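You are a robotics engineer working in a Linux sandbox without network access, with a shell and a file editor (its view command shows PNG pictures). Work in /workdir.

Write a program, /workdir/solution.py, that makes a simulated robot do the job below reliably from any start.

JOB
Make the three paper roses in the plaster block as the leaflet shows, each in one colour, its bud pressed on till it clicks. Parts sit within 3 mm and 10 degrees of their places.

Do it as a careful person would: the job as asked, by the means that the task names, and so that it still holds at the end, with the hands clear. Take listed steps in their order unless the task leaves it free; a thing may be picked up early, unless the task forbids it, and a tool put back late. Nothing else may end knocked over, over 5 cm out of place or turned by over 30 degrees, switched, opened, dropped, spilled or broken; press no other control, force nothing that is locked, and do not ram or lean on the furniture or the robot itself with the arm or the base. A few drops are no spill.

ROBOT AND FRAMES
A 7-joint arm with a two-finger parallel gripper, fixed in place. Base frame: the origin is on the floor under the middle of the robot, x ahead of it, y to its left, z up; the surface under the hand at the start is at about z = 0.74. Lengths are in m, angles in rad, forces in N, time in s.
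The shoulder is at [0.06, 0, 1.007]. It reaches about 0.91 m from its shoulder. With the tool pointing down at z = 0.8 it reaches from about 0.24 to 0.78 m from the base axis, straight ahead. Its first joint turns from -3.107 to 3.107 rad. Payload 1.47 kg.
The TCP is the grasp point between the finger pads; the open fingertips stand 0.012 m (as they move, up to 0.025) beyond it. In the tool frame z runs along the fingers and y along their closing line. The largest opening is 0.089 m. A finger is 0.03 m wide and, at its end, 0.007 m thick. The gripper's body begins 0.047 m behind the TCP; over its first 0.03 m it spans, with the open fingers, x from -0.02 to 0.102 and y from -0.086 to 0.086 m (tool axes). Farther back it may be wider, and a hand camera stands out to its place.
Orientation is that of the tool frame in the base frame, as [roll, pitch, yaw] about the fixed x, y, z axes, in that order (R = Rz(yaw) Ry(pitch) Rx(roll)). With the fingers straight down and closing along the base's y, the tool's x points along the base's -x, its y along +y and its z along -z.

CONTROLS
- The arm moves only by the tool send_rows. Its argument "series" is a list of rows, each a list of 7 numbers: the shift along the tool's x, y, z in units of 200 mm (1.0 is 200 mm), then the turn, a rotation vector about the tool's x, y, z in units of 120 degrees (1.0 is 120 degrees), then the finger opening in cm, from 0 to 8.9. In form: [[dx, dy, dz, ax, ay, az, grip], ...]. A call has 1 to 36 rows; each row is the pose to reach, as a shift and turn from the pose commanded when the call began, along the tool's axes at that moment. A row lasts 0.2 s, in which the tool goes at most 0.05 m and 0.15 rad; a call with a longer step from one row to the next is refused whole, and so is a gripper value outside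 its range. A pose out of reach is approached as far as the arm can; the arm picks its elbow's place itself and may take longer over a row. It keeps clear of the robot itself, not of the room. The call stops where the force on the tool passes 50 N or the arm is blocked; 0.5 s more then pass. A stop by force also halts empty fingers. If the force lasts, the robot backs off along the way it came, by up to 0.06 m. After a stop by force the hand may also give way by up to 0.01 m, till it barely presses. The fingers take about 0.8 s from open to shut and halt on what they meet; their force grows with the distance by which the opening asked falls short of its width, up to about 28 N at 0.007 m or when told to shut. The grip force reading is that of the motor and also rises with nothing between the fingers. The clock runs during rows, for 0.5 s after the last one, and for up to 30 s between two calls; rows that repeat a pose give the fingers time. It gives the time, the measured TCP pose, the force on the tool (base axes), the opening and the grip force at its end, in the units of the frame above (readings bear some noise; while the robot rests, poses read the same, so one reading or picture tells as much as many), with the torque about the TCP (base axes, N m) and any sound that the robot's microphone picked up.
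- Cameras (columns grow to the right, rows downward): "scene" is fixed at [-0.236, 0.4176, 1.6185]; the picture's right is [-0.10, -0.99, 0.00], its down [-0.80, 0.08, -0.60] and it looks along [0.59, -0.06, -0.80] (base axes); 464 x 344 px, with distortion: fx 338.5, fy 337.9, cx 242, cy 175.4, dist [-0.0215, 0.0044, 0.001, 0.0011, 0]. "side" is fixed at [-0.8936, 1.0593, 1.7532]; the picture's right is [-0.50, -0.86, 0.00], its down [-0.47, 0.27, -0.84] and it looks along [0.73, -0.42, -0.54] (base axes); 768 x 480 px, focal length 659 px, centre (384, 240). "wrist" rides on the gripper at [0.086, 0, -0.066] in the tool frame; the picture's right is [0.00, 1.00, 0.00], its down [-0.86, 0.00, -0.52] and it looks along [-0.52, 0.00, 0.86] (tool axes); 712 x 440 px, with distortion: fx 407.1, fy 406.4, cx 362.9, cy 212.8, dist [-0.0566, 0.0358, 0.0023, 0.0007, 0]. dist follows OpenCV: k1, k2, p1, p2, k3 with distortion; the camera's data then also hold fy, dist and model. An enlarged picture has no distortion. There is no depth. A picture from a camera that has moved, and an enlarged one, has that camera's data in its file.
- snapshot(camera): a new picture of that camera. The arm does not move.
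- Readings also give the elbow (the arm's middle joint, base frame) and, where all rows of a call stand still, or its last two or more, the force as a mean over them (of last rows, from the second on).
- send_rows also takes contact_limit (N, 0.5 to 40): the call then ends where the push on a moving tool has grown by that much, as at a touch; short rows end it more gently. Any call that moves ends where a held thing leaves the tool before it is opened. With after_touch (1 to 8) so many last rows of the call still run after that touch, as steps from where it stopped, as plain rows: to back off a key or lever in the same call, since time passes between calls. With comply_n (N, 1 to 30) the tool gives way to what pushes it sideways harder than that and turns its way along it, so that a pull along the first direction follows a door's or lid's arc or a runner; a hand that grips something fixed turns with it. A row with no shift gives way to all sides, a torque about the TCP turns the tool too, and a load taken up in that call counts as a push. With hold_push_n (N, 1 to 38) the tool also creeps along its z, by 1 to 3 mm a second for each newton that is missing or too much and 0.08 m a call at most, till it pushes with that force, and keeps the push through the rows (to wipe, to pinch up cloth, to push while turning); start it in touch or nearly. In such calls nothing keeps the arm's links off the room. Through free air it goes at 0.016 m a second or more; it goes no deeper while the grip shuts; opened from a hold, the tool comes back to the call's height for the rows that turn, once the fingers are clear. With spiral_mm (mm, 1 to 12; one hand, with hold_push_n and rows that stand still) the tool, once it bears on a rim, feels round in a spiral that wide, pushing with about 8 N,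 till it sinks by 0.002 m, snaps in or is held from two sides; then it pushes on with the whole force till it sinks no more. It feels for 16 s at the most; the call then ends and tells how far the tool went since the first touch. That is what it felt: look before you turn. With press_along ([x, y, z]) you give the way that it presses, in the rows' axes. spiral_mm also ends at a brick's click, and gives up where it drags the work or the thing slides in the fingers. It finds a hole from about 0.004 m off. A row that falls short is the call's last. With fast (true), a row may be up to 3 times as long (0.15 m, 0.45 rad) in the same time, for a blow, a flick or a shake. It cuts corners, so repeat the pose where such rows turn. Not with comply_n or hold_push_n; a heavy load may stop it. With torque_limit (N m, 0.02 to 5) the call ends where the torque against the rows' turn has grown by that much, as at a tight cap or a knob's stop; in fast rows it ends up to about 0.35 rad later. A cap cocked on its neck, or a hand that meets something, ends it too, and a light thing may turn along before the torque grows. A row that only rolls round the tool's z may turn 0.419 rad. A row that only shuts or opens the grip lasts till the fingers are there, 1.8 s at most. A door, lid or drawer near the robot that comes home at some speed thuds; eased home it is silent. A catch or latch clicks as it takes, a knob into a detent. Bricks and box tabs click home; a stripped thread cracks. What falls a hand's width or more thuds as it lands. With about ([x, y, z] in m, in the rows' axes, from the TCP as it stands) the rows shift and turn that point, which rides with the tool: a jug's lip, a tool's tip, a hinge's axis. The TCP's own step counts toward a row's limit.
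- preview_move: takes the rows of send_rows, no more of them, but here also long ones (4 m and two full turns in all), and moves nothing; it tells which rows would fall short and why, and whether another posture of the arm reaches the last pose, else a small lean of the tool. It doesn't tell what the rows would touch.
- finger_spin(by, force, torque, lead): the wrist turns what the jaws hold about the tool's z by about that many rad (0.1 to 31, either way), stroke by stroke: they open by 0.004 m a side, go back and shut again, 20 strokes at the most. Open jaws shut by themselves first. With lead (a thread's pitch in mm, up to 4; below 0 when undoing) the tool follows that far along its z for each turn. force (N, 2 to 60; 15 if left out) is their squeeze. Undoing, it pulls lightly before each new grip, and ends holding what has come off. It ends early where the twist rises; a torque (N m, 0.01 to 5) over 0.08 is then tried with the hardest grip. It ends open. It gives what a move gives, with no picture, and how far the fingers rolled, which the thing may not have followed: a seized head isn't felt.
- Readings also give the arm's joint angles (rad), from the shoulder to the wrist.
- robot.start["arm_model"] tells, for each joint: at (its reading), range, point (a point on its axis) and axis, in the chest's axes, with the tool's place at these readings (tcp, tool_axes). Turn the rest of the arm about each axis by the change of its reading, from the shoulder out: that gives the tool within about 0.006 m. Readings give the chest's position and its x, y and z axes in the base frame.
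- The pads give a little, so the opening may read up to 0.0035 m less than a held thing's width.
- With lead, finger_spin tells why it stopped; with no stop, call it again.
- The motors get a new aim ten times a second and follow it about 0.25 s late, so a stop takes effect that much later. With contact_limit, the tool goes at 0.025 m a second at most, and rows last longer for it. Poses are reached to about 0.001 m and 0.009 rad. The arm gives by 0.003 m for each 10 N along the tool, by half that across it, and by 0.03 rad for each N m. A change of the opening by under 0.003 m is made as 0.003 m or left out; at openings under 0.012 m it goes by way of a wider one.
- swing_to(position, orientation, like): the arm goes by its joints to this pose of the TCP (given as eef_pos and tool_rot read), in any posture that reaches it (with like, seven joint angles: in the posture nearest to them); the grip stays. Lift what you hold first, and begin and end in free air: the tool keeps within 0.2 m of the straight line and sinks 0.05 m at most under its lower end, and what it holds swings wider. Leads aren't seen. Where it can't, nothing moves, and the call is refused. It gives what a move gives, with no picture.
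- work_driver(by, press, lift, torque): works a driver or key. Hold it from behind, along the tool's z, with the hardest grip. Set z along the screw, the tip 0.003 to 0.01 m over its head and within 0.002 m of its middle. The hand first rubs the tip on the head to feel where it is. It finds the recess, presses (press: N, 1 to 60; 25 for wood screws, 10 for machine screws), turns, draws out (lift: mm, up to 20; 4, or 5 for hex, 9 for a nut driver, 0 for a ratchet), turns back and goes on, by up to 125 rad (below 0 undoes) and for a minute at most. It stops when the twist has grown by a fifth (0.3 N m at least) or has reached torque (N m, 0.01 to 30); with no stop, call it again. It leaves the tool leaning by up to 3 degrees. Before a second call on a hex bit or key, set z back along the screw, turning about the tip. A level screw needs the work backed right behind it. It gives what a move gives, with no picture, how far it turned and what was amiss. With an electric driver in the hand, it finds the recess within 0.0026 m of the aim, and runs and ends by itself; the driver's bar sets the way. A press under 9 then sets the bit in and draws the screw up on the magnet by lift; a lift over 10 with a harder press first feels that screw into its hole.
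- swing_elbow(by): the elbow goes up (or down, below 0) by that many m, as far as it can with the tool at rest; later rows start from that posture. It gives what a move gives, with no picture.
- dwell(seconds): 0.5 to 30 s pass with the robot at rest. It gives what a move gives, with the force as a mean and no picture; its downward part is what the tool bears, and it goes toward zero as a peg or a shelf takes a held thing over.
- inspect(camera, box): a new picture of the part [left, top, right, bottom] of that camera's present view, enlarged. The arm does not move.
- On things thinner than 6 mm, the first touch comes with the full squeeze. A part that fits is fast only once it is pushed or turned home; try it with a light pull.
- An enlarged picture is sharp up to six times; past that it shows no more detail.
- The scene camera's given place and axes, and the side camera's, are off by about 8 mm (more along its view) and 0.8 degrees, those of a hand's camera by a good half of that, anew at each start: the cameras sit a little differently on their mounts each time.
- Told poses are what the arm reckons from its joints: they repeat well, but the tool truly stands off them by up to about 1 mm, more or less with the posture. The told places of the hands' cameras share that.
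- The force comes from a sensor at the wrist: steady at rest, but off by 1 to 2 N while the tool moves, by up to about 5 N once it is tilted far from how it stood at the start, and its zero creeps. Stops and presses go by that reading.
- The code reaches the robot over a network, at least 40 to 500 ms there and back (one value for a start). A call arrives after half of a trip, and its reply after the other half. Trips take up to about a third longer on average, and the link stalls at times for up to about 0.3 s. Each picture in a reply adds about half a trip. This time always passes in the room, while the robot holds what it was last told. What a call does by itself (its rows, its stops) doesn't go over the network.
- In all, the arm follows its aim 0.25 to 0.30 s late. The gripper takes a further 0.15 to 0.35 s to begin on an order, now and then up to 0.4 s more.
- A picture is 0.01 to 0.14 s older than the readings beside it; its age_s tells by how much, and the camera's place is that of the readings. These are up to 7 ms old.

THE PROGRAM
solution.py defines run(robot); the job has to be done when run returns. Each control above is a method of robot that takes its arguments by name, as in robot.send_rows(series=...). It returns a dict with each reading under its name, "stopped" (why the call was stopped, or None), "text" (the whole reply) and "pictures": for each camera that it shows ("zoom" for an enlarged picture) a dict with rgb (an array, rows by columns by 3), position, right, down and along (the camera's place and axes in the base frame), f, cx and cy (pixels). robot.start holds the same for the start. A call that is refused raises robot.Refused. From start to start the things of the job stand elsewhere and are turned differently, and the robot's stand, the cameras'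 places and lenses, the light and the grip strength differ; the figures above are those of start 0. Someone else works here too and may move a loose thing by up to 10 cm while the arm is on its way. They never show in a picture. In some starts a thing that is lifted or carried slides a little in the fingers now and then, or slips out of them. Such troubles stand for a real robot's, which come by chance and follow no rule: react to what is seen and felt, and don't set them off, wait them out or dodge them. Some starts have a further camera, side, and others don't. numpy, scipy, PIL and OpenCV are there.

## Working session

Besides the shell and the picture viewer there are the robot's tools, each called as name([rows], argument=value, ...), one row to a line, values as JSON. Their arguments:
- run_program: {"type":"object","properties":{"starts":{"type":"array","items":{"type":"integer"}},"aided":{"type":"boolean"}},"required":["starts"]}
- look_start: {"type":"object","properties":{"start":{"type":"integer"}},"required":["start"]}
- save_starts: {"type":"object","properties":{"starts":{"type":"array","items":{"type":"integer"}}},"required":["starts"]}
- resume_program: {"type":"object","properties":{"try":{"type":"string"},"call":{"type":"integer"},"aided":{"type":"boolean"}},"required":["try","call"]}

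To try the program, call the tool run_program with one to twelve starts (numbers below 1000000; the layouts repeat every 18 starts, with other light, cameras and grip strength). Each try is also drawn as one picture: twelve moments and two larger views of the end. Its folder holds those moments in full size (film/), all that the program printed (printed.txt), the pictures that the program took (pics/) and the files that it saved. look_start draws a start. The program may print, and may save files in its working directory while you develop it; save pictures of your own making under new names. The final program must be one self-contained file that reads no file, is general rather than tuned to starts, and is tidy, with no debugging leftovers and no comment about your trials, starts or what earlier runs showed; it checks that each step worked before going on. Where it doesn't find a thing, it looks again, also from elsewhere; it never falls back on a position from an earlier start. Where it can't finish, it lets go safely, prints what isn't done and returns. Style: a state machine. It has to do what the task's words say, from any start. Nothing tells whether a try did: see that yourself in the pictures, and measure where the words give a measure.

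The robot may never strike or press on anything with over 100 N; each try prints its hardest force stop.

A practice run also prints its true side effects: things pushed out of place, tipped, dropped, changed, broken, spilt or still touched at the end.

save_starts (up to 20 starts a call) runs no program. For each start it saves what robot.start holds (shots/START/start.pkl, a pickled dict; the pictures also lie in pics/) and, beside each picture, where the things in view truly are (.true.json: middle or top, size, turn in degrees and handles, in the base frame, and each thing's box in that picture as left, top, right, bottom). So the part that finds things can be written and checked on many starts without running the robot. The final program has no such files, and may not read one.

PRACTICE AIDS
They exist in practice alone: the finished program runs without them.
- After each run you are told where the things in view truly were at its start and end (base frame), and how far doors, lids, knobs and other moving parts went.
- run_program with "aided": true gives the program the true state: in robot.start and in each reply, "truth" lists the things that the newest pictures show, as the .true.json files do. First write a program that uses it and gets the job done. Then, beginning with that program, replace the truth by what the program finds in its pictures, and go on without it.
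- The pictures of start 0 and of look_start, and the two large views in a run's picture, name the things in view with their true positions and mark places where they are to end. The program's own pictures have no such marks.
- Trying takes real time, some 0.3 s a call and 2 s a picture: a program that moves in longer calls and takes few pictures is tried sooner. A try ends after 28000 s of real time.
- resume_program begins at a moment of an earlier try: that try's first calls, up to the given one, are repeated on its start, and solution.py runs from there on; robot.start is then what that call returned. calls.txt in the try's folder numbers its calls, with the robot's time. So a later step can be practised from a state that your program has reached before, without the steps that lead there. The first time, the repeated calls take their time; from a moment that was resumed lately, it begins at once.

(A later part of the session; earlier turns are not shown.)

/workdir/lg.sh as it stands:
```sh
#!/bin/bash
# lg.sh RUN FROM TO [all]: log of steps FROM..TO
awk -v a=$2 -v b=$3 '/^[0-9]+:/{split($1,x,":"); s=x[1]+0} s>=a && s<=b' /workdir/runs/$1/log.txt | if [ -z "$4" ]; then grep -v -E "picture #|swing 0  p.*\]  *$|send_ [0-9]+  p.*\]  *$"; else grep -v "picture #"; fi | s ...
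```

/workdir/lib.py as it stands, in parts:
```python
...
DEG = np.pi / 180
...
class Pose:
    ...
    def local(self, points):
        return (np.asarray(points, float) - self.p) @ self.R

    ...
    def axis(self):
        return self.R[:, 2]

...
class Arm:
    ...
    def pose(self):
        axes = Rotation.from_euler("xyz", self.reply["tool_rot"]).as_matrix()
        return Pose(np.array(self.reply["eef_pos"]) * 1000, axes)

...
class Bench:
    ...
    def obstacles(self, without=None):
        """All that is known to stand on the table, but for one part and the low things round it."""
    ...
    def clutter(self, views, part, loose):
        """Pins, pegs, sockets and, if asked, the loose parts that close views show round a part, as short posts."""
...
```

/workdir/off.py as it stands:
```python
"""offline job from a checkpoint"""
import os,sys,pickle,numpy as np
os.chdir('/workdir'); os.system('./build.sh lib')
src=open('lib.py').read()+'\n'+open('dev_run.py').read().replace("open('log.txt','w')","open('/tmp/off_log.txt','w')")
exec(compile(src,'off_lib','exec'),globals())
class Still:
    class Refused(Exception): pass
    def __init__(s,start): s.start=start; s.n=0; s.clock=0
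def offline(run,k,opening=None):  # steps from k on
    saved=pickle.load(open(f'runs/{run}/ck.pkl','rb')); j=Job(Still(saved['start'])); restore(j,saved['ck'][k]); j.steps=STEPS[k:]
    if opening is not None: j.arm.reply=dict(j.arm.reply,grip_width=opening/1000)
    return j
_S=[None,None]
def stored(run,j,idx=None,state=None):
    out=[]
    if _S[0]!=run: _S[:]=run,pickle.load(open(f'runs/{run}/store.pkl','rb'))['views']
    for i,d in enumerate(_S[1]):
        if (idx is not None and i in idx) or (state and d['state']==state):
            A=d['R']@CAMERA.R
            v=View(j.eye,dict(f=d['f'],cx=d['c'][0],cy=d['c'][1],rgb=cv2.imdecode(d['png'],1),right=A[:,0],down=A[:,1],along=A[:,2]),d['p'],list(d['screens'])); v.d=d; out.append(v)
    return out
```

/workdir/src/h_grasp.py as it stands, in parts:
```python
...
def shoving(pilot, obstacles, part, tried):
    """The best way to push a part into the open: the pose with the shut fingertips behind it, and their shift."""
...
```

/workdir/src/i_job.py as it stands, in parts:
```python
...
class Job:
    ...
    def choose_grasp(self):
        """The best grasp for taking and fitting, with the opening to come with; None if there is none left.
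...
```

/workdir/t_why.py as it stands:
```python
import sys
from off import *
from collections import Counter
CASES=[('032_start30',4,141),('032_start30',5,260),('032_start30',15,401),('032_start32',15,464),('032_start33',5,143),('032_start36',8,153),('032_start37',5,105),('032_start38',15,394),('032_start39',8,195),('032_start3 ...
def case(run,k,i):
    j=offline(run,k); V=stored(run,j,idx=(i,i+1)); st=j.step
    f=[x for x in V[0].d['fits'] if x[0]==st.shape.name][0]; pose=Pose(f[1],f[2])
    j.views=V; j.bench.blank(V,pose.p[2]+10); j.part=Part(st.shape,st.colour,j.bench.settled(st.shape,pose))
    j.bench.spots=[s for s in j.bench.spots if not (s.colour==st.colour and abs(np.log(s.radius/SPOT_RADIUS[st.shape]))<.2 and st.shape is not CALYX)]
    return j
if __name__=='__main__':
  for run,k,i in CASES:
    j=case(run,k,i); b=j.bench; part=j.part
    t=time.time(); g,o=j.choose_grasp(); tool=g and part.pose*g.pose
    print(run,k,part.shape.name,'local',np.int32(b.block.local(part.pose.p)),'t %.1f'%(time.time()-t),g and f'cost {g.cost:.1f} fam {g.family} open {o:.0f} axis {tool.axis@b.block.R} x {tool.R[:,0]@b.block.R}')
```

```bash
cd /workdir && ./lg.sh 041_start43 3 5 | grep -v -E "swing|spots|stems turned|fit block|survey|recover|bring|measure_held" | cut -c1-170 | head -40; cat > t_shove.py <<'E'
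from t_why import *
for run,k,i in CASES+[('033_start42',5,105)]:
    j=case(run,k,i); b=j.bench; part=j.part
    t=time.time(); g,o=j.choose_grasp(); t1=time.time()-t
    t=time.time()
    try:
        tool,shift=shoving(j.pilot,np.r_[b.obstacles(part),b.clutter(j.views,part,False)],part,[]); s=f'axis {tool.axis@b.block.R} x {tool.R[:,0]@b.block.R} shift {shift@b.block.R} tip {(tool(25*Z)-part.pose(part.shape.middle))@b.block.R}'
    except Setback as e: s=str(e)
    print(run[4:],k,part.shape.name,np.int32(b.block.local(part.pose.p)),round(part.pose.tilt/DEG),'grasp',bool(g),'%.1f %.1f'%(t1,time.time()-t),s)
E
python3 t_shove.py
```

```text
3:locate calyx 0 call 252 t 392 real 72
 recognise calyx #[15, 16] sup 0.90 det 0.88 n 224 [214.38 383.22 747.63] tilt 179.8 spin 164.3 
3:grasp calyx 0 call 258 t 413 real 98
 choose_grasp (0.0s) makeshift cost 0.0 open 36 in part: [ -7.03 0. -20.05] tilt 45.0 spin 0.0 tool [207.43 383.43 768.12] tilt 135.2 spin 178.2
 fit calyx #[17] sup 0.91 det 0.84 n 109 [214.89 383.53 748.2 ] tilt 179.7 spin 122.9 moved [0.5 0.33 0.15] 0.2deg
 263 send_ 25 {'contact_limit': 5} p [208. 384.1 769. ] w 36.0/1 F [ 0.6 0. -0.4] STOP 23 
3:set_down calyx 0 call 264 t 426 real 115
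 269 send_ 21 {'contact_limit': 2.5} p [584.4 65. 781.1] w 36.0/1 F [ 1.3 0.3 -0.5] 
3:locate calyx 0 call 306 t 484 real 225
 recognise calyx #[33, 34] sup 0.91 det 0.95 n 272 [576.93 64.01 744.4 ] tilt 0.5 spin 45.6 
3:grasp calyx 0 call 311 t 506 real 248
 choose_grasp (0.1s) cost 0.0 open 65 in part: [ 0. 0. 25.66] tilt 180.0 spin -90.0 tool [577.13 63.98 770.42] tilt 179.5 spin 29.4
 fit calyx #[35] sup 0.88 det 0.92 n 136 [577.32 63.69 744.49] tilt 0.3 spin 45.5 moved [ 0.32 -0.31 -0.28] 0.8deg
 318 send_ 9 {'contact_limit': 4} p [577.7 64.2 769.6] w 64.8/0 F [-0.1 0.2 -0.3] 
 held calyx #[36] sup 0.85 det 0.92 n 128 [577.78 64.41 799.57] tilt 0.7 spin 45.4 moved [ 0.74 0.38 -0.03] 0.5deg
3:align calyx 0 call 321 t 522 real 273
 seek stem #[37, 38] sup 0.68 det 0.87 n 645 [289.98 396.51 753.55] tilt 0.7 spin 23.3 moved [-2.34 0.65 0.3 ] 1.2deg
 held calyx #[39] sup 0.84 det 0.87 n 128 [290.61 398.39 912.83] tilt 0.3 spin -96.7 moved [-0.14 -0.01 -0.13] 0.2deg
 seek spike #[37, 38, 39] sup 0.89 det 0.00 n 149 [290.51 397.41 753.58] tilt 0.3 spin 24.2 moved [0.1 0.2 0.04] 0.3deg
3:insert calyx 0 call 330 t 535 real 297
 333 send_ 9 {'contact_limit': 5} p [291.2 398. 912.2] w 52.4/18 F [ 0.2 0.4 -0.6] 
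 334 send_ 13 {'contact_limit': 5} p [290.9 396.9 887.4] w 52.4/18 F [ 0.1 -0.1 -0.6] 
3:release calyx 0 call 334 t 545 real 312
3:verify calyx 0 call 336 t 548 real 316
 seek calyx #[40, 41] sup 0.82 det 0.71 n 272 [290.76 397.08 861.33] tilt 0.5 spin -96.5 moved [ 0.18 0.43 -0.24] 0.7deg
4:locate calyx 1 call 340 t 551 real 322
 recognise calyx #[42, 43] sup 0.91 det 0.94 n 272 [140.67 466.8 756.26] tilt 0.3 spin 16.2 
4:grasp calyx 1 call 346 t 560 real 334
 choose_grasp (0.1s) cost 0.0 open 65 in part: [ 0. 0. 25.66] tilt 180.0 spin -30.0 tool [140.76 466.92 781.92] tilt 179.7 spin -118.0
 fit calyx #[44] sup 0.87 det 0.91 n 136 [140.55 466.17 756.36] tilt 0.4 spin 16.1 moved [-0.14 -0.61 0.1 ] 0.2deg
 353 send_ 9 {'contact_limit': 4} p [140.8 466.9 782.3] w 65.2/0 F [-0.1 0.4 -0.5] 
 held calyx #[45] sup 0.80 det 0.75 n 128 [140.43 466.21 810.73] tilt 0.9 spin 16.0 moved [-0.23 -0.13 -0.03] 0.5deg
4:align calyx 1 call 356 t 576 real 360
 seek stem #[46, 47] sup 0.66 det 0.85 n 642 [365.19 427.07 754.07] tilt 0.2 spin 24.4 moved [ 0.25 -0.74 0.82] 0.2deg
 held calyx #[48] sup 0.84 det 0.88 n 126 [365.77 428.27 914.73] tilt 3.3 spin 141.7 moved [1.16 0.15 0.99] 3.4deg
 seek spike #[46, 47, 48] sup 0.90 det 0.00 n 153 [364.49 427.42 754.21] tilt 0.0 spin 24.4 moved [-0.29 0.24 0.15] 0.0deg
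4:insert calyx 1 call 365 t 589 real 389
 371 send_ 9 {'contact_limit': 5} p [363.3 428.9 912.2] w 52.4/18 F [-0.1 0.1 -0.4] 
 372 send_ 13 {'contact_limit': 5} p [362.8 429.2 887.4] w 52.4/17 F [ 0. 0.1 -0.6] 
4:release calyx 1 call 372 t 605 real 417
start30 4 calyx [-50  24   0] 0 grasp True 0.8 3.4 axis [-0.52 -0.48 -0.71] x [-0.68  0.73  0.  ] shift [-34.51   5.82   0.  ] tip [31.6  -9.62  2.57]
start30 5 calyx [-54  52 -48] 9 grasp True 1.5 2.7 axis [-0.15 -0.48 -0.87] x [-0.96  0.29  0.  ] shift [-34.11  -7.83   0.  ] tip [44.93  4.69  0.19]
start30 15 bud [-167  -53  -40] 89 grasp True 1.3 0.4 axis [ 0.19  0.18 -0.97] x [-0.71 -0.66 -0.26] shift [-20.29  28.52   0.  ] tip [22.3  -6.34 -1.31]
start32 15 bud [-129   76  -41] 90 grasp False 2.4 2.5 axis [-0.28 -0.41 -0.87] x [ 0.82 -0.57  0.  ] shift [-26.63 -22.71   0.  ] tip [17.72 12.96 -1.64]
start33 5 calyx [ 87 -21   1] 17 grasp True 0.8 1.5 axis [-0.09  0.7  -0.71] x [0.99 0.13 0.  ] shift [69.37  9.36  0.  ] tip [-40.35  -0.07   0.43]
start36 8 large ring [173 -20 -48] 0 grasp False 2.0 2.1 axis [-0.  0. -1.] x [-0.82 -0.58  0.  ] shift [ 1.3  34.98  0.  ] tip [ -1.93 -51.96  -6.54]
start37 5 calyx [-80 -74 -49] 0 grasp True 0.8 0.6 axis [ 0.4   0.3  -0.87] x [-0.6  0.8 -0. ] shift [-30.51 -17.16   0.  ] tip [32.95 19.48  1.03]
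start38 15 bud [  7  57 -42] 90 grasp True 1.6 2.0 axis [ 0.1  -0.49 -0.87] x [-0.98 -0.19 -0.  ] shift [69.86  4.44  0.  ] tip [-30.71  -8.24  -1.7 ]
start39 8 large ring [57  0 14] 145 grasp False 2.3 5.8 the fingers can't get at the part
start39 16 bud [-39  38 -42] 88 grasp True 1.4 2.5 axis [ 0.2  -0.84 -0.5 ] x [ 0.11 -0.49  0.87] shift [69.66  6.89 -0.  ] tip [-18.09  -9.72   7.86]
start34 11 medium ring [108  60 -49] 0 grasp True 1.1 0.4 axis [-0.07 -0.49 -0.87] x [ 0.13  0.86 -0.5 ] shift [69.99 -1.04 -0.  ] tip [-45.92 -12.46   0.04]
start31 5 calyx [ 54 -56 -40] 180 grasp True 0.0 2.1 axis [-0.12  0.7  -0.71] x [-0.12  0.7   0.71] shift [69.69 -6.54  0.  ] tip [-33.7   13.81   8.99]
start42 5 calyx [-44  -3   9] 180 grasp False 1.5 5.0 axis [ 0.04  0.87 -0.5 ] x [-1.    0.04  0.  ] shift [-33.4   10.45   0.  ] tip [38.34 -7.99  4.48]
```

```bash
cd /workdir; ls; wc -l src/*.py
```

```text
ba0.py
ba1.py
build.sh
ck.py
dev.py
dev_collect.py
dev_run.py
ed.py
fits.pkl
he2.npy
inj.py
kin.py
lg.sh
lib.py
lib_probe.py
log.txt
look.py
mk.sh
mont.py
off.py
pics
poses_C.npy
poses_L.npy
poses_M.npy
poses_S.npy
runs
sg.py
shape0.py
shape1.py
shape2.py
shape3.py
shape_C.npy
shape_L.npy
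shape_M.npy
shape_S.npy
shots
sm.py
solution.py
src
start0
sv.py
t_bud.py
t_bud2.py
t_bud3.py
t_cal.py
t_col.py
t_drag.py
t_end.py
t_fit.py
t_fit2.py
t_g.py
t_h.py
t_inv.py
t_k.py
t_leaf.py
t_leaf2.py
t_lying.py
t_mos.py
t_n.py
t_r.py
t_r2.py
t_rec.py
t_s.py
t_shove.py
t_show.py
t_spin.py
t_st2.py
t_stand.py
t_stem.py
t_sur.py
t_why.py
v
x1.py
x_cal.py
   322 src/a_core.py
   197 src/a_eye.py
   174 src/b_shapes.py
    29 src/c_parts.py
   199 src/d_fit.py
   184 src/e_survey.py
   198 src/f_bench.py
   146 src/g_motion.py
   194 src/h_grasp.py
   576 src/i_job.py
  2219 total
```

```bash
cd /workdir; cat src/i_job.py
```

```text
# ---------------------------------------------------------------- the job

Step = namedtuple("Step", "shape colour rose")
LAYERS = (CALYX, LARGE, MEDIUM, SMALL, BUD)
ROSES = {RED: "red", CREAM: "cream", PINK: "pink"}
STEPS = [Step(shape, GREEN if shape in (STEM, CALYX) else colour, rose)
         for shape in (STEM, *LAYERS, None) for rose, colour in enumerate(ROSES)]
SPOT_RADIUS = {STEM: 6, CALYX: 17.5, LARGE: 26, MEDIUM: 19.5, SMALL: 13, BUD: 8}
TABLE = 740.0
HOLE_DEPTH = 35.0
TRIES = 12
REPAIRS = 8
HOVER = 20.0
SEARCH = [0 * Z] * 2 + [radius * heading(side * DEG) for radius, first in ((1, 0), (1.8, 30))
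                        for side in first + np.array([0, 180, 60, 240, 120, 300])]


class Job:
    """The state machine. Each state is a method that returns the next one.

    The steps fit one part each; the last three, which have no shape, check a finished rose.
    """

    def __init__(self, robot):
        self.arm = Arm(robot)
        self.eye = Eye(self.arm)
        self.bench = self.pilot = None
        self.steps = list(STEPS)
        self.setbacks, self.repairs, self.misses, self.tried, self.searched = 0, 0, 0, [], []
        self.part = self.views = self.held = self.placing = self.touched = self.trouble = None

    def run(self):
        state = self.survey
        while state:
            try:
                state = state()
            except Exception as trouble:
                self.trouble = trouble
                self.setbacks += 1
                state = self.recover if self.setbacks <= TRIES else self.give_up

    @property
    def step(self):
        return self.steps[0]

    @property
    def rose(self):
        return self.bench.roses[self.step.rose]

    # ------------------------------------------------------------ states

    def survey(self):
        """Pictures of the whole bench from an arc round the robot, another one after each setback."""
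        arm, kin = self.arm, self.arm.kin
        radius, shift = ((530, 0), (560, 6), (500, 3))[self.setbacks % 3]
        poses = [self.eye.facing([*kin.shoulder[:2], TABLE] + radius * heading(side),
                                 hand_axes(side + 90 * DEG, 23 * DEG), 450, (0, -62))
                 for side in (np.arange(-78, 105, 13) - shift) * DEG]
        if self.pilot:
            self.pilot.travel(poses[0])
        else:
            arm.move(Pose([*arm.aim.p[:2], max(arm.aim.p[2], TABLE + 350)], arm.aim.R))
            if not any(arm.swing(poses[0], joints) for joints in kin.postures(poses[0])):
                raise Setback("the arm does not reach the place to look from")
        self.views = []
        for pose in poses:
            arm.move(pose, rest=1)
            self.views.append(self.eye.wide())
        if not self.pilot:
            return self.calibrate
        self.bench.follow_block(self.views)
        self.bench.follow_stems(self.views)
        self.bench.update(self.views)
        return self.begin

    def calibrate(self):
        """Finds the block, and with its holes the true mount of the camera."""
        self.eye.palette = Palette(self.views)
        block = find_block(self.views, TABLE + BLOCK_SIZE[2])
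        if block is None:
            raise Setback("the block is not to be seen")
        bench = Bench(block)
        bench.update(self.views)
        pilot, out, views = Pilot(self.arm, self.eye, bench), self.arm.kin.azimuth(block.p), []
        for side, pitch, distance in ((90, 31, 300), (90, 0, 170), (45, 0, 230), (0, 10, 200), (-45, 0, 230),
                                      (-90, 0, 170), (-90, 31, 300)):
            pose = self.eye.facing(block.p, hand_axes(out + side * DEG, pitch * DEG), distance)
            if pilot.roomy(bench.obstacles(), pose, pilot.MARGIN):
                pilot.travel(pose)
                views.append(self.eye.wide())
        for view in self.views:
            view.forget()
        block = calibrate(self.eye, self.views + views, block)
        if block is None:
            raise Setback("the block's holes are not to be seen")
        if block.R[:, 0] @ heading(out + 90 * DEG) > 0:
            block = block * Pose(0 * Z, turn(Z * np.pi))
        for view in self.views:
            view.forget()
        self.bench = Bench(block)
        self.bench.update(self.views)
        self.pilot = Pilot(self.arm, self.eye, self.bench)
        return self.begin

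    def begin(self):
        """Takes up the present step."""
        if not self.steps:
            return self.finish
        if self.rose and self.rose[-1].shape is self.step.shape:
            return self.verify
        if self.needs_twist():
            return self.twist
        return self.locate if self.step.shape else self.review

    def advance(self):
        self.steps.pop(0)
        self.setbacks, self.misses, self.tried, self.searched, self.touched = 0, 0, [], [], None
        return self.begin

    def locate(self):
        """Looks closely at the likely spots till the step's part is among them, at last at its seat."""
        shape, colour, _ = self.step
        for spot in self.candidates():
            self.views = self.pilot.look_at(spot.middle, *((78, 14 * DEG) if spot.standing else (shape.field, 0)))
            self.bench.blank(self.views, spot.middle[2])
            pose = self.views and self.identify(spot)
            if pose:
                self.bench.forget(spot, pose(shape.skin))
                self.part = Part(shape, colour, self.bench.settled(shape, pose))
                return self.grasp
            self.searched.append(spot.middle)
        if self.setbacks % 2 == 0:
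            raise Setback("the part is not to be seen")
        self.assume_seated()
        return self.begin

    def grasp(self):
        """Takes the part, if possible with a grasp that also lets it be fitted."""
        arm, pilot, (shape, colour, pose) = self.arm, self.pilot, self.part
        grasp, opening = self.choose_grasp()
        if grasp is None:
            return self.shove
        tool = pose * grasp.pose
        self.tried.append(tool)
        arm.set_grip(opening)
        pilot.travel(tool.shifted(-45 * tool.axis), self.part)
        view = self.eye.close(pose(SPIKE.middle if shape is STEM else shape.middle), 45)
        self.bench.blank([view], pose(shape.middle)[2])
        found = fit(shape, colour, [view], pose, CLOSE, Prior(pose, np.eye(3), [2, 2, 1, 0.03, 0.03, 0.05]))
        if found.support < 0.45:
            raise Setback("the part is no longer where it was")
        tool = tool.shifted(found.pose(grasp.pose.p) - tool.p)
        if grasp.size:
            self.close_on(tool, grasp)
        else:
            pilot.slide(tool.shifted(14 * Z), 20)
            arm.feel(tool.shifted(-3 * Z), 0.7, 5)
        self.carry(arm.pose.inverse() * found.pose)
        pilot.lift(shape is STEM and pose.tilt < 30 * DEG, self.part)
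        if not grasp.family:
            return self.set_down
        self.measure_held()
        return self.align

    def shove(self):
        """Pushes a part that no grasp can get at into the open, with the shut fingertips."""
        arm, pilot = self.arm, self.pilot
        obstacles = np.r_[self.bench.obstacles(self.part), self.bench.clutter(self.views, self.part, False)]
        tool, shift = shoving(pilot, obstacles, self.part, self.tried)
        self.tried.append(tool)
        arm.set_grip(0)
        pilot.travel(tool.shifted(-45 * tool.axis), self.part)
        arm.feel(tool, 3, 4)
        arm.feel(arm.aim.shifted(shift), 4, 6)
        raise Setback("the part lay out of the fingers' reach")

    def align(self):
        """Measures the target from beside its place and the held part over it, in the attitude for fitting."""
        shape = self.step.shape
        for self.placing in [] if self.needs_twist() else self.placings(self.held, self.arm.opening):
            peeks = self.pilot.peeks(self.over(0) * self.held.inverse(), self.mouth(), 7)
            if len(peeks) == 2:
                break
        else:
            return self.set_down
        views = [self.pilot.picture(pose, self.mouth() - (0 if shape is STEM else 15) * Z, 38) for pose in peeks]
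        if shape is STEM:
            self.measure_block(views)
        elif not self.measure_rose(views):
            return self.go_back
        self.adjust_placing()
        self.bring(self.over(HOVER))
        view = self.measure_held()
        if shape is not STEM:
            self.measure_spike(views + [view.behind([view.tool(self.pilot.load)])])
        self.adjust_placing()
        return self.insert

    def insert(self):
        """Lowers the part into or onto its place. Where it meets a rim, the next try goes beside."""
        arm, shape, pose = self.arm, self.step.shape, self.placing.pose
        aside = SEARCH[self.misses % len(SEARCH)] * (0.9 if shape is BUD else 1.3)
        over = self.over(3).shifted(aside)
        self.bring(over, 0.35 if shape is BUD else 0.5)
        arm.clicked = False
        arm.feel(arm.aim.shifted(-9 * Z), 1, 3 if shape is STEM else 5)
        self.check_held()
        sunk = over.p[2] - (arm.pose * self.held).p[2]
        if sunk < 7:
            self.misses += 1
            self.touched = self.mouth()[2] + 3 - sunk if abs(sunk - 3) < 2.5 else None
            self.pilot.slide(arm.aim.shifted(HOVER * Z), 6)
            if self.misses % 5 == 0:
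                raise Setback("the part does not go into its place")
            return self.align
        arm.feel(Pose([*self.hole()[:2], pose.p[2]], pose.R) * self.held.inverse(), 2, 5)
        self.check_held()
        if (arm.pose * self.held).p[2] - pose.p[2] > 4:
            raise Setback("the part sticks on its way down")
        return self.release

    def release(self):
        """Lets the part settle on its seat and draws the hand off."""
        self.shift_rose((self.hole() - self.rose[-1].pose.p) * [1, 1, 0] if self.rose else 0 * Z)
        self.rose.append(self.part._replace(pose=Pose(self.seats()[0].p, self.placing.pose.R)))
        self.let_go(Z)
        return self.press if self.step.shape is BUD else self.verify

    def verify(self):
        """Looks whether the part sits where it should; one that sits wrongly is taken again."""
        shape, colour, pose = self.rose[-1]
        point = pose((STEM.height - 15) * Z if shape is STEM else shape.middle)
        peeks = self.pilot.peeks(self.arm.aim.shifted(-30 * Z), point, 10) if self.arm.aim.distance(pose) < 220 else []
        self.views = [self.pilot.picture(tool, point, 40) for tool in peeks]
        found = self.views and seek(shape, colour, self.views, pose, [3, 3, 3, 0.1, 0.1, 0.3])
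        if not (found and self.seated(found)):
            self.views = self.pilot.look_at(pose(shape.middle), shape.radius + 25, 14 * DEG * (shape is STEM))
            around = pose(shape.middle) + lattice(4, (-32, 32), (-32, 32), (-12, 36))
            found = self.views and (recognise_standing(self.views, pose.p) if shape is STEM else
                                    recognise(shape, colour, self.views, around))
        if found and self.seated(found):
            self.rose[-1] = Part(shape, colour, self.seats()[0])
            top = COLLAR * Z if shape is STEM else shape.middle
            self.shift_rose((found.pose(top) - pose(top)) * [1, 1, 0])
            return self.press if shape is BUD else self.advance
        self.rose.pop()
        if not found or found.support < 0.5 or len(self.tried) > TRIES:
            raise Setback("the part is not on its place")
        self.part = Part(shape, colour, found.pose.shifted(np.clip(pose.p[2] - found.pose.p[2], 0, 3) * Z))
        return self.grasp

    def press(self):
        """Pushes the bud with the shut fingertips till it clicks, steering against the arm's sideways give."""
        arm, pose = self.arm, self.rose[-1].pose
        arm.set_grip(0)
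        top = self.go_over(pose(BUD.height * Z), arm.kin.azimuth(pose.p))
        if arm.feel(top.shifted(-4 * Z), 1, 3) or arm.aim.p[2] > top.p[2] + 7:
            raise Setback("the bud is not on its spike")
        touch, rest, way = arm.pose, arm.force[2], [arm.aim]
        while not arm.clicked and arm.force[2] - rest < 33 and len(way) < 18:
            arm.feel(arm.aim.shifted(0.7 * (touch.p - arm.pose.p) * [1, 1, 0] - 2 * Z), 0.7, 36)
            way.append(arm.aim)
        arm.follow([(pose, 2) for pose in way[::-1]] + [(way[0].shifted(3 * Z), 1.5), (way[0].shifted(40 * Z), 15)])
        if not arm.clicked:
            raise Setback("the bud does not click")
        return self.advance

    def review(self):
        """Measures how a finished rose stands in its hole."""
        shape, colour, pose = self.rose[2]
        views = self.pilot.look_at(pose(shape.middle), 42)
        found = views and seek(shape, colour, views, pose, [3, 3, 1, 0.02, 0.02, 0.05], self.rose[3:])
        if not found or found.support < 0.4:
            raise Setback("the rose is not as it was left")
        self.shift_rose(1.25 * (found.pose(shape.height * Z) - self.hole()) * [1, 1, 0]
                        - (self.rose[-1].pose.p - self.hole()) * [1, 1, 0])
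        lean = np.linalg.norm((self.rose[-1].pose.p - self.hole())[:2])
        return self.advance if lean < min(1.6 + 0.3 * len(self.tried), 2.4) or len(self.tried) > 7 else self.straighten

    def straighten(self):
        """Brings a leaning rose upright by nearly shutting the fingers round its bud."""
        arm, bud = self.arm, self.rose[-1].pose
        by = (self.hole() - bud.p) * [1, 1, 0]
        arm.set_grip(36)
        top = self.go_over(bud(BUD.height * Z) + by, np.arctan2(by[0], -by[1]))
        self.tried.append(top)
        if not arm.feel(top.shifted(-7.5 * Z), 1.5, 3):
            raise Setback("the fingers met something beside the bud")
        arm.set_grip(16.5)
        arm.set_grip(30)
        self.pilot.slide(top.shifted(40 * Z), 12)
        self.shift_rose(by)
        return self.review

    def twist(self):
        """Turns back a rose that has been knocked round, by the tip of its spike or by its bud."""
        arm, (shape, _, pose), angle = self.arm, self.rose[-1], self.twist_angle()
        width, point = (15, pose(BUD.height * Z)) if shape is BUD else (4, self.rose[0].pose(STEM.height * Z))
        self.repairs += 1
        arm.set_grip(width + 9)
        top = self.go_over(point, arm.kin.azimuth(point) - angle / 2)
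        arm.feel(top.shifted(-8 * Z), 1.5, 3)
        arm.pinch(width)
        self.pilot.slide(Pose(arm.aim.p, turn(Z * angle) @ arm.aim.R))
        self.let_go(Z)
        return self.survey

    def go_back(self):
        """Lays the part down and takes up the step of the rose's top part again, which has been knocked."""
        shape, colour, _ = self.rose[-1]
        self.repairs += 1
        self.set_down()
        self.steps.insert(0, Step(shape, colour, self.step.rose))
        return self.survey

    def set_down(self):
        """Lays the part on a free place, to be taken anew; opens wide, since a lost one may be caught in the hand."""
        arm, (shape, colour, _), held = self.arm, self.step, self.held
        if not arm.pinches:
            self.held = None
        way = resting_way(self.pilot, shape, held)
        if way is None:
            raise Setback("there is no place to lay the part down")
        self.pilot.travel(way.tool.shifted(40 * Z))
        arm.feel(way.tool.shifted(-2 * Z), 2, 2.5)
        middle = (arm.pose * held)(shape.middle)
        arm.set_grip(max(arm.opening, WIDTHS.get(shape, 0)) + RELEASE + 2)
        self.let_go(Z)
        arm.set_grip(OPEN)
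        self.bench.spots.append(Spot(colour, middle, SPOT_RADIUS[shape], False))
        self.searched = []
        if len(self.tried) > TRIES:
            raise Setback("no grasp lets the part be fitted")
        return self.survey if self.setbacks else self.begin

    def recover(self):
        """Gets the hand clear. A part that is still held well is tried again; else the bench is mapped anew."""
        arm = self.arm
        if not self.pilot:
            return self.survey
        if not self.held:
            self.let_go(-arm.aim.axis)
            return self.survey
        offset = (arm.pose * self.held).p - self.mouth()
        arm.move(arm.aim.shifted(np.clip(35 - offset[2], 1, 80) * Z), 10, rest=1)
        if not arm.pinches and np.linalg.norm(offset[:2]) < 30:
            self.assume_seated()
        if not arm.pinches and self.step.shape is STEM:
            self.let_go(Z)
            return self.survey
        if isinstance(self.trouble, Slip) or not arm.pinches or self.setbacks % 3 == 0:
            return self.set_down
        self.measure_held()
        return self.align

    def finish(self):
        print("The three roses are made.")

    def give_up(self):
        """Lays down what the hand holds, draws it off and tells what is left."""
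        if self.held:
            with suppress(Exception):
                self.set_down()
        with suppress(Exception):
            self.let_go(Z)
        left = [f"{shape.name if shape else 'check'} of the {list(ROSES.values())[rose]} rose"
                for shape, _, rose in self.steps]
        print(f"Stopped because {self.trouble}. Not done: {', '.join(left)}.")

    # ------------------------------------------------------------ what the states share

    def candidates(self):
        """The spots that may be the step's part, the likeliest and least searched first."""
        shape, colour, _ = self.step

        def doubt(spot):
            size = 0 if spot.standing else abs(np.log(spot.radius / SPOT_RADIUS[shape])) + 0.5 * (shape is STEM)
            looks = sum(np.linalg.norm(spot.middle - old) < 20 for old in self.searched)
            return size + 0.4 * looks + max(0.0, -self.bench.on_mat(spot.middle) - 100) / 300

        spots = [spot for spot in self.bench.spots if spot.colour == colour and spot.standing <= (shape is STEM)]
        return [spot for spot in sorted(spots, key=doubt) if doubt(spot) < 1 + 0.5 * self.setbacks][:4]

    def identify(self, spot):
        """The pose of the step's part if the views show it at or near a spot."""
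        shape, colour, _ = self.step
        mosaic, table = local_mosaic(self.views, spot.middle, shape.field, 1.0), self.bench.table
        if shape is STEM:
            fits = find_standing_stems(mosaic, table) or [recognise_lying(self.views, *find_green_line(mosaic, table)[1:])]
            found = min(fits, key=lambda found: np.linalg.norm(found.pose(STEM.middle) - spot.middle))
            return found.pose if min(found.support, found.detail) > 0.5 else None
        height = 110 if self.bench.off_block(spot.middle) < 40 else 32
        middles = [*spot.middle[:2], table] + lattice(4, (-32, 32), (-32, 32), (4, height))
        found = recognise(shape, colour, self.views, middles)
        return found.pose if found.support > 0.55 and colour_share(shape, colour, self.views, found.pose) > 0.6 else None

    def hole(self):
        return self.bench.block(HOLES[self.step.rose] * X)

    def seats(self):
        """The poses, all alike, that the step's part is to end in."""
        shape, block = self.step.shape, self.bench.block
        if shape is STEM:
            return [Pose(self.hole() - HOLE_DEPTH * Z, block.R)]
        level = LAYERS.index(shape)
        spins = np.arange(0, 360, 15) if shape is BUD else np.arange(0, 360, 60) + 30 * (level % 2)
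        return [Pose(self.rose[0].pose((COLLAR + level * Bowl.HUB) * Z), block.R @ turn(Z * spin * DEG))
                for spin in spins]

    def assume_seated(self):
        """Puts the step's part on its seat in the map, where it will be checked next."""
        shape, colour, _ = self.step
        self.rose[:] = [part for part in self.rose if part.shape is not shape] + [Part(shape, colour, self.seats()[0])]

    def seated(self, found):
        """Whether a fit shows the step's part on its seat."""
        seat = min(self.seats(), key=found.pose.angle)
        if self.step.shape is BUD:
            return (found.support > 0.6 and abs(found.pose.axis[2]) > 0.97
                    and np.linalg.norm(found.pose(BUD.middle) - seat(BUD.middle)) < 8)
        return (found.support > 0.5 and found.pose.angle(seat) < (8.5 if self.setbacks else 6) * DEG
                and found.pose.p[2] - seat.p[2] < 2.5 and found.pose.distance(seat) < 7)

    def twist_angle(self):
        return wrap(self.bench.block.spin - self.rose[0].pose.spin)

    def needs_twist(self):
        """Whether the rose stands turned and can be turned back; the small ring keeps the fingers from the spike."""
        return (bool(self.rose) and self.rose[-1].shape is not SMALL and self.repairs < REPAIRS
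                and abs(self.twist_angle()) > 6 * DEG)

    def mouth(self):
        """Where the part first meets its place: at the hole's rim or the spike's tip."""
        return self.hole() if self.step.shape is STEM else self.rose[0].pose(STEM.height * Z)

    def over(self, height):
        """The part's pose for fitting, so far over the mouth."""
        return Pose(self.mouth() + height * Z, self.placing.pose.R)

    def choose_grasp(self):
        """The best grasp for taking and fitting, with the opening to come with; None if there is none left.

        If need be, it is one that only moves the part, or one that nudges loose parts.
        """
        shape, _, pose = self.part
        known, fitting = self.bench.obstacles(self.part), {(): 12}
        usual = list(wedge_grasps()) if shape is CALYX and pose.tilt > 160 * DEG else GRASPS[shape]
        for loose, makeshift in itertools.product((True, False), (False,) if shape is STEM else (False, True)):
            obstacles = np.r_[known, self.bench.clutter(self.views, self.part, loose)]
            best = np.inf, None, None
            grasps = makeshift_grasps(shape) if makeshift else usual
            for cost, grasp, opening in picks(self.bench, obstacles, self.part, grasps):
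                tool = pose * grasp.pose
                repeats = sum(tool.distance(old) < 30 and tool.angle(old) < 25 * DEG for old in self.tried)
                cost += 4 * repeats
                if repeats < 4 and cost + fitting.get(grasp.family, 0) < best[0] and all(
                        self.pilot.reaches(known, tool.shifted(by)) for by in (0 * Z, -45 * tool.axis, 55 * Z)):
                    if grasp.family not in fitting:
                        ways = self.placings(grasp.pose.inverse(), grasp.width)
                        fitting[grasp.family] = min([way.cost for way in ways] + [12])
                    best = min(best, (cost + fitting[grasp.family], grasp, opening), key=lambda entry: entry[0])
            if best[1]:
                break
        return best[1:]

    def close_on(self, tool, grasp):
        """Takes the open fingers round the part and shuts them."""
        arm = self.arm
        self.pilot.slide(tool.shifted(-25 * tool.axis), 20)
        if not arm.feel(tool, 3, 4) and arm.aim.distance(tool) > 2:
            self.tried += [tool] * 2
            raise Setback("the fingers met something on the way to the part")
        arm.pinch(grasp.width)
        if not arm.pinches or arm.opening > max(grasp.size, grasp.width) + 3:
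            raise Setback("the fingers did not close on the part")

    def placings(self, held, width):
        """The ways to fit the part; a stem that is held from the side may first be stood in turned wrongly."""
        obstacles, seats = self.bench.obstacles(), self.seats()
        ways = placings(self.pilot, obstacles, seats, held, width)
        if self.step.shape is STEM and self.part.pose.tilt > 30 * DEG:
            seats = [seats[0] * Pose(0 * Z, turn(Z * spin * DEG)) for spin in range(15, 360, 15)]
            ways += [way._replace(cost=way.cost + 3) for way in placings(self.pilot, obstacles, seats, held, width)]
        return ways

    def adjust_placing(self):
        """Keeps to the chosen way of fitting, with the latest measures."""
        tool, ways = self.placing.tool, self.placings(self.held, self.arm.opening)
        self.placing = min(ways, key=lambda way: way.tool.angle(tool), default=None)
        if self.placing is None or self.placing.tool.angle(tool) > 25 * DEG:
            raise Setback("the part has shifted in the fingers")

    def carry(self, held):
        self.held = held
        self.pilot.load = held and held(self.step.shape.skin)

    def let_go(self, away):
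        """Opens the fingers a little, if they hold something, and draws the hand off."""
        if self.arm.pinches:
            self.arm.set_grip(self.arm.opening + RELEASE + 2)
        self.carry(None)
        clear = self.arm.aim.shifted(20 * away)
        self.arm.follow([(clear, 7), (clear.shifted(30 * Z), 15)], rest=1)

    def go_over(self, point, side):
        """Goes over a point, fingers down and closing about across a heading; gives the pose with the tips at it."""
        obstacles = self.bench.obstacles()
        for change in np.array([0, 180, 25, -155, -25, 155, 50, -130, -50, 130, 90, -90]) * DEG:
            tool = Pose(point + finger_reach(self.arm.opening) * Z, hand_axes(side + change))
            if self.pilot.roomy(obstacles, tool.shifted(14 * Z), 6):
                self.pilot.travel(tool.shifted(14 * Z))
                return tool
        raise Setback("the bud can't be reached from above")

    def check_held(self):
        if not self.arm.pinches:
            raise Slip("the part has slipped out")

    def measure_held(self):
        """Fits the part as it sits in the fingers; gives the picture."""
        shape = self.step.shape
        self.check_held()
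        pose = self.arm.pose * self.held
        view = self.eye.close(pose(shape.middle), max(shape.radius + 8, 28))
        found = recognise_held(shape, view, pose, self.arm.opening)
        if found.support < 0.5:
            raise Slip("the part is not in the fingers as it should be")
        self.carry(view.tool.inverse() * found.pose)
        return view

    def measure_block(self, views):
        block = self.bench.block
        found = fit(BLOCK, None, views, block, CLOSE, Prior(block, np.eye(3), [2, 2, 0.7, 1e-4, 1e-4, 0.005]))
        if found.detail < 0.4:
            raise Setback("the hole is not where it was")
        self.bench.move_block(found.pose)

    def measure_rose(self, views):
        """Finds the rose by its top part. False if that has to be seen to first."""
        shape, colour, pose = self.rose[-1]
        found = seek(shape, colour, views, pose, [3, 3, 1, 0.03, 0.03, 0.1])
        if self.repairs < REPAIRS and (found.support < 0.5 or found.pose.angle(pose) > 7 * DEG):
            return False
        if found.support < 0.4:
            raise Setback("the rose is not as it was left")
        point = COLLAR * Z if shape is STEM else 0 * Z
        self.shift_rose(found.pose(point) - pose(point))
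        return True

    def measure_spike(self, views):
        """Finds the spike's tip; once the part has touched it, its height is known."""
        if self.touched:
            self.shift_rose((self.touched - self.mouth()[2]) * Z)
        spread = [1.2, 1.2, 0.2 if self.touched else 0.7, 0.005, 0.005, 1e-3]
        found = seek(SPIKE, None, views, self.rose[0].pose, spread, self.rose[1:])
        if found.support > 0.5:
            self.shift_rose(found.pose(STEM.height * Z) - self.mouth())

    def shift_rose(self, by):
        self.rose[:] = [part._replace(pose=part.pose.shifted(by)) for part in self.rose]

    def bring(self, pose, tolerance=3.0):
        """Brings the held part over to a pose; where the joints stick short of it, comes from the other side."""
        goal, aim = pose * self.held.inverse(), self.arm.aim
        level = max(aim.p[2], goal.p[2])
        self.pilot.follow([(Pose([*aim.p[:2], level], aim.R), 10), (Pose([*goal.p[:2], level], goal.R), 20),
                           (goal, 12)])
        for _ in range(4):
            miss = (pose.p - (self.arm.pose * self.held).p) * [1, 1, 0]
            if np.linalg.norm(miss) < tolerance:
                break
            self.pilot.follow([(goal.shifted(3 * unit(miss)), 3)] * 2 + [(goal, 1.5)])


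def run(robot):
    Job(robot).run()
```

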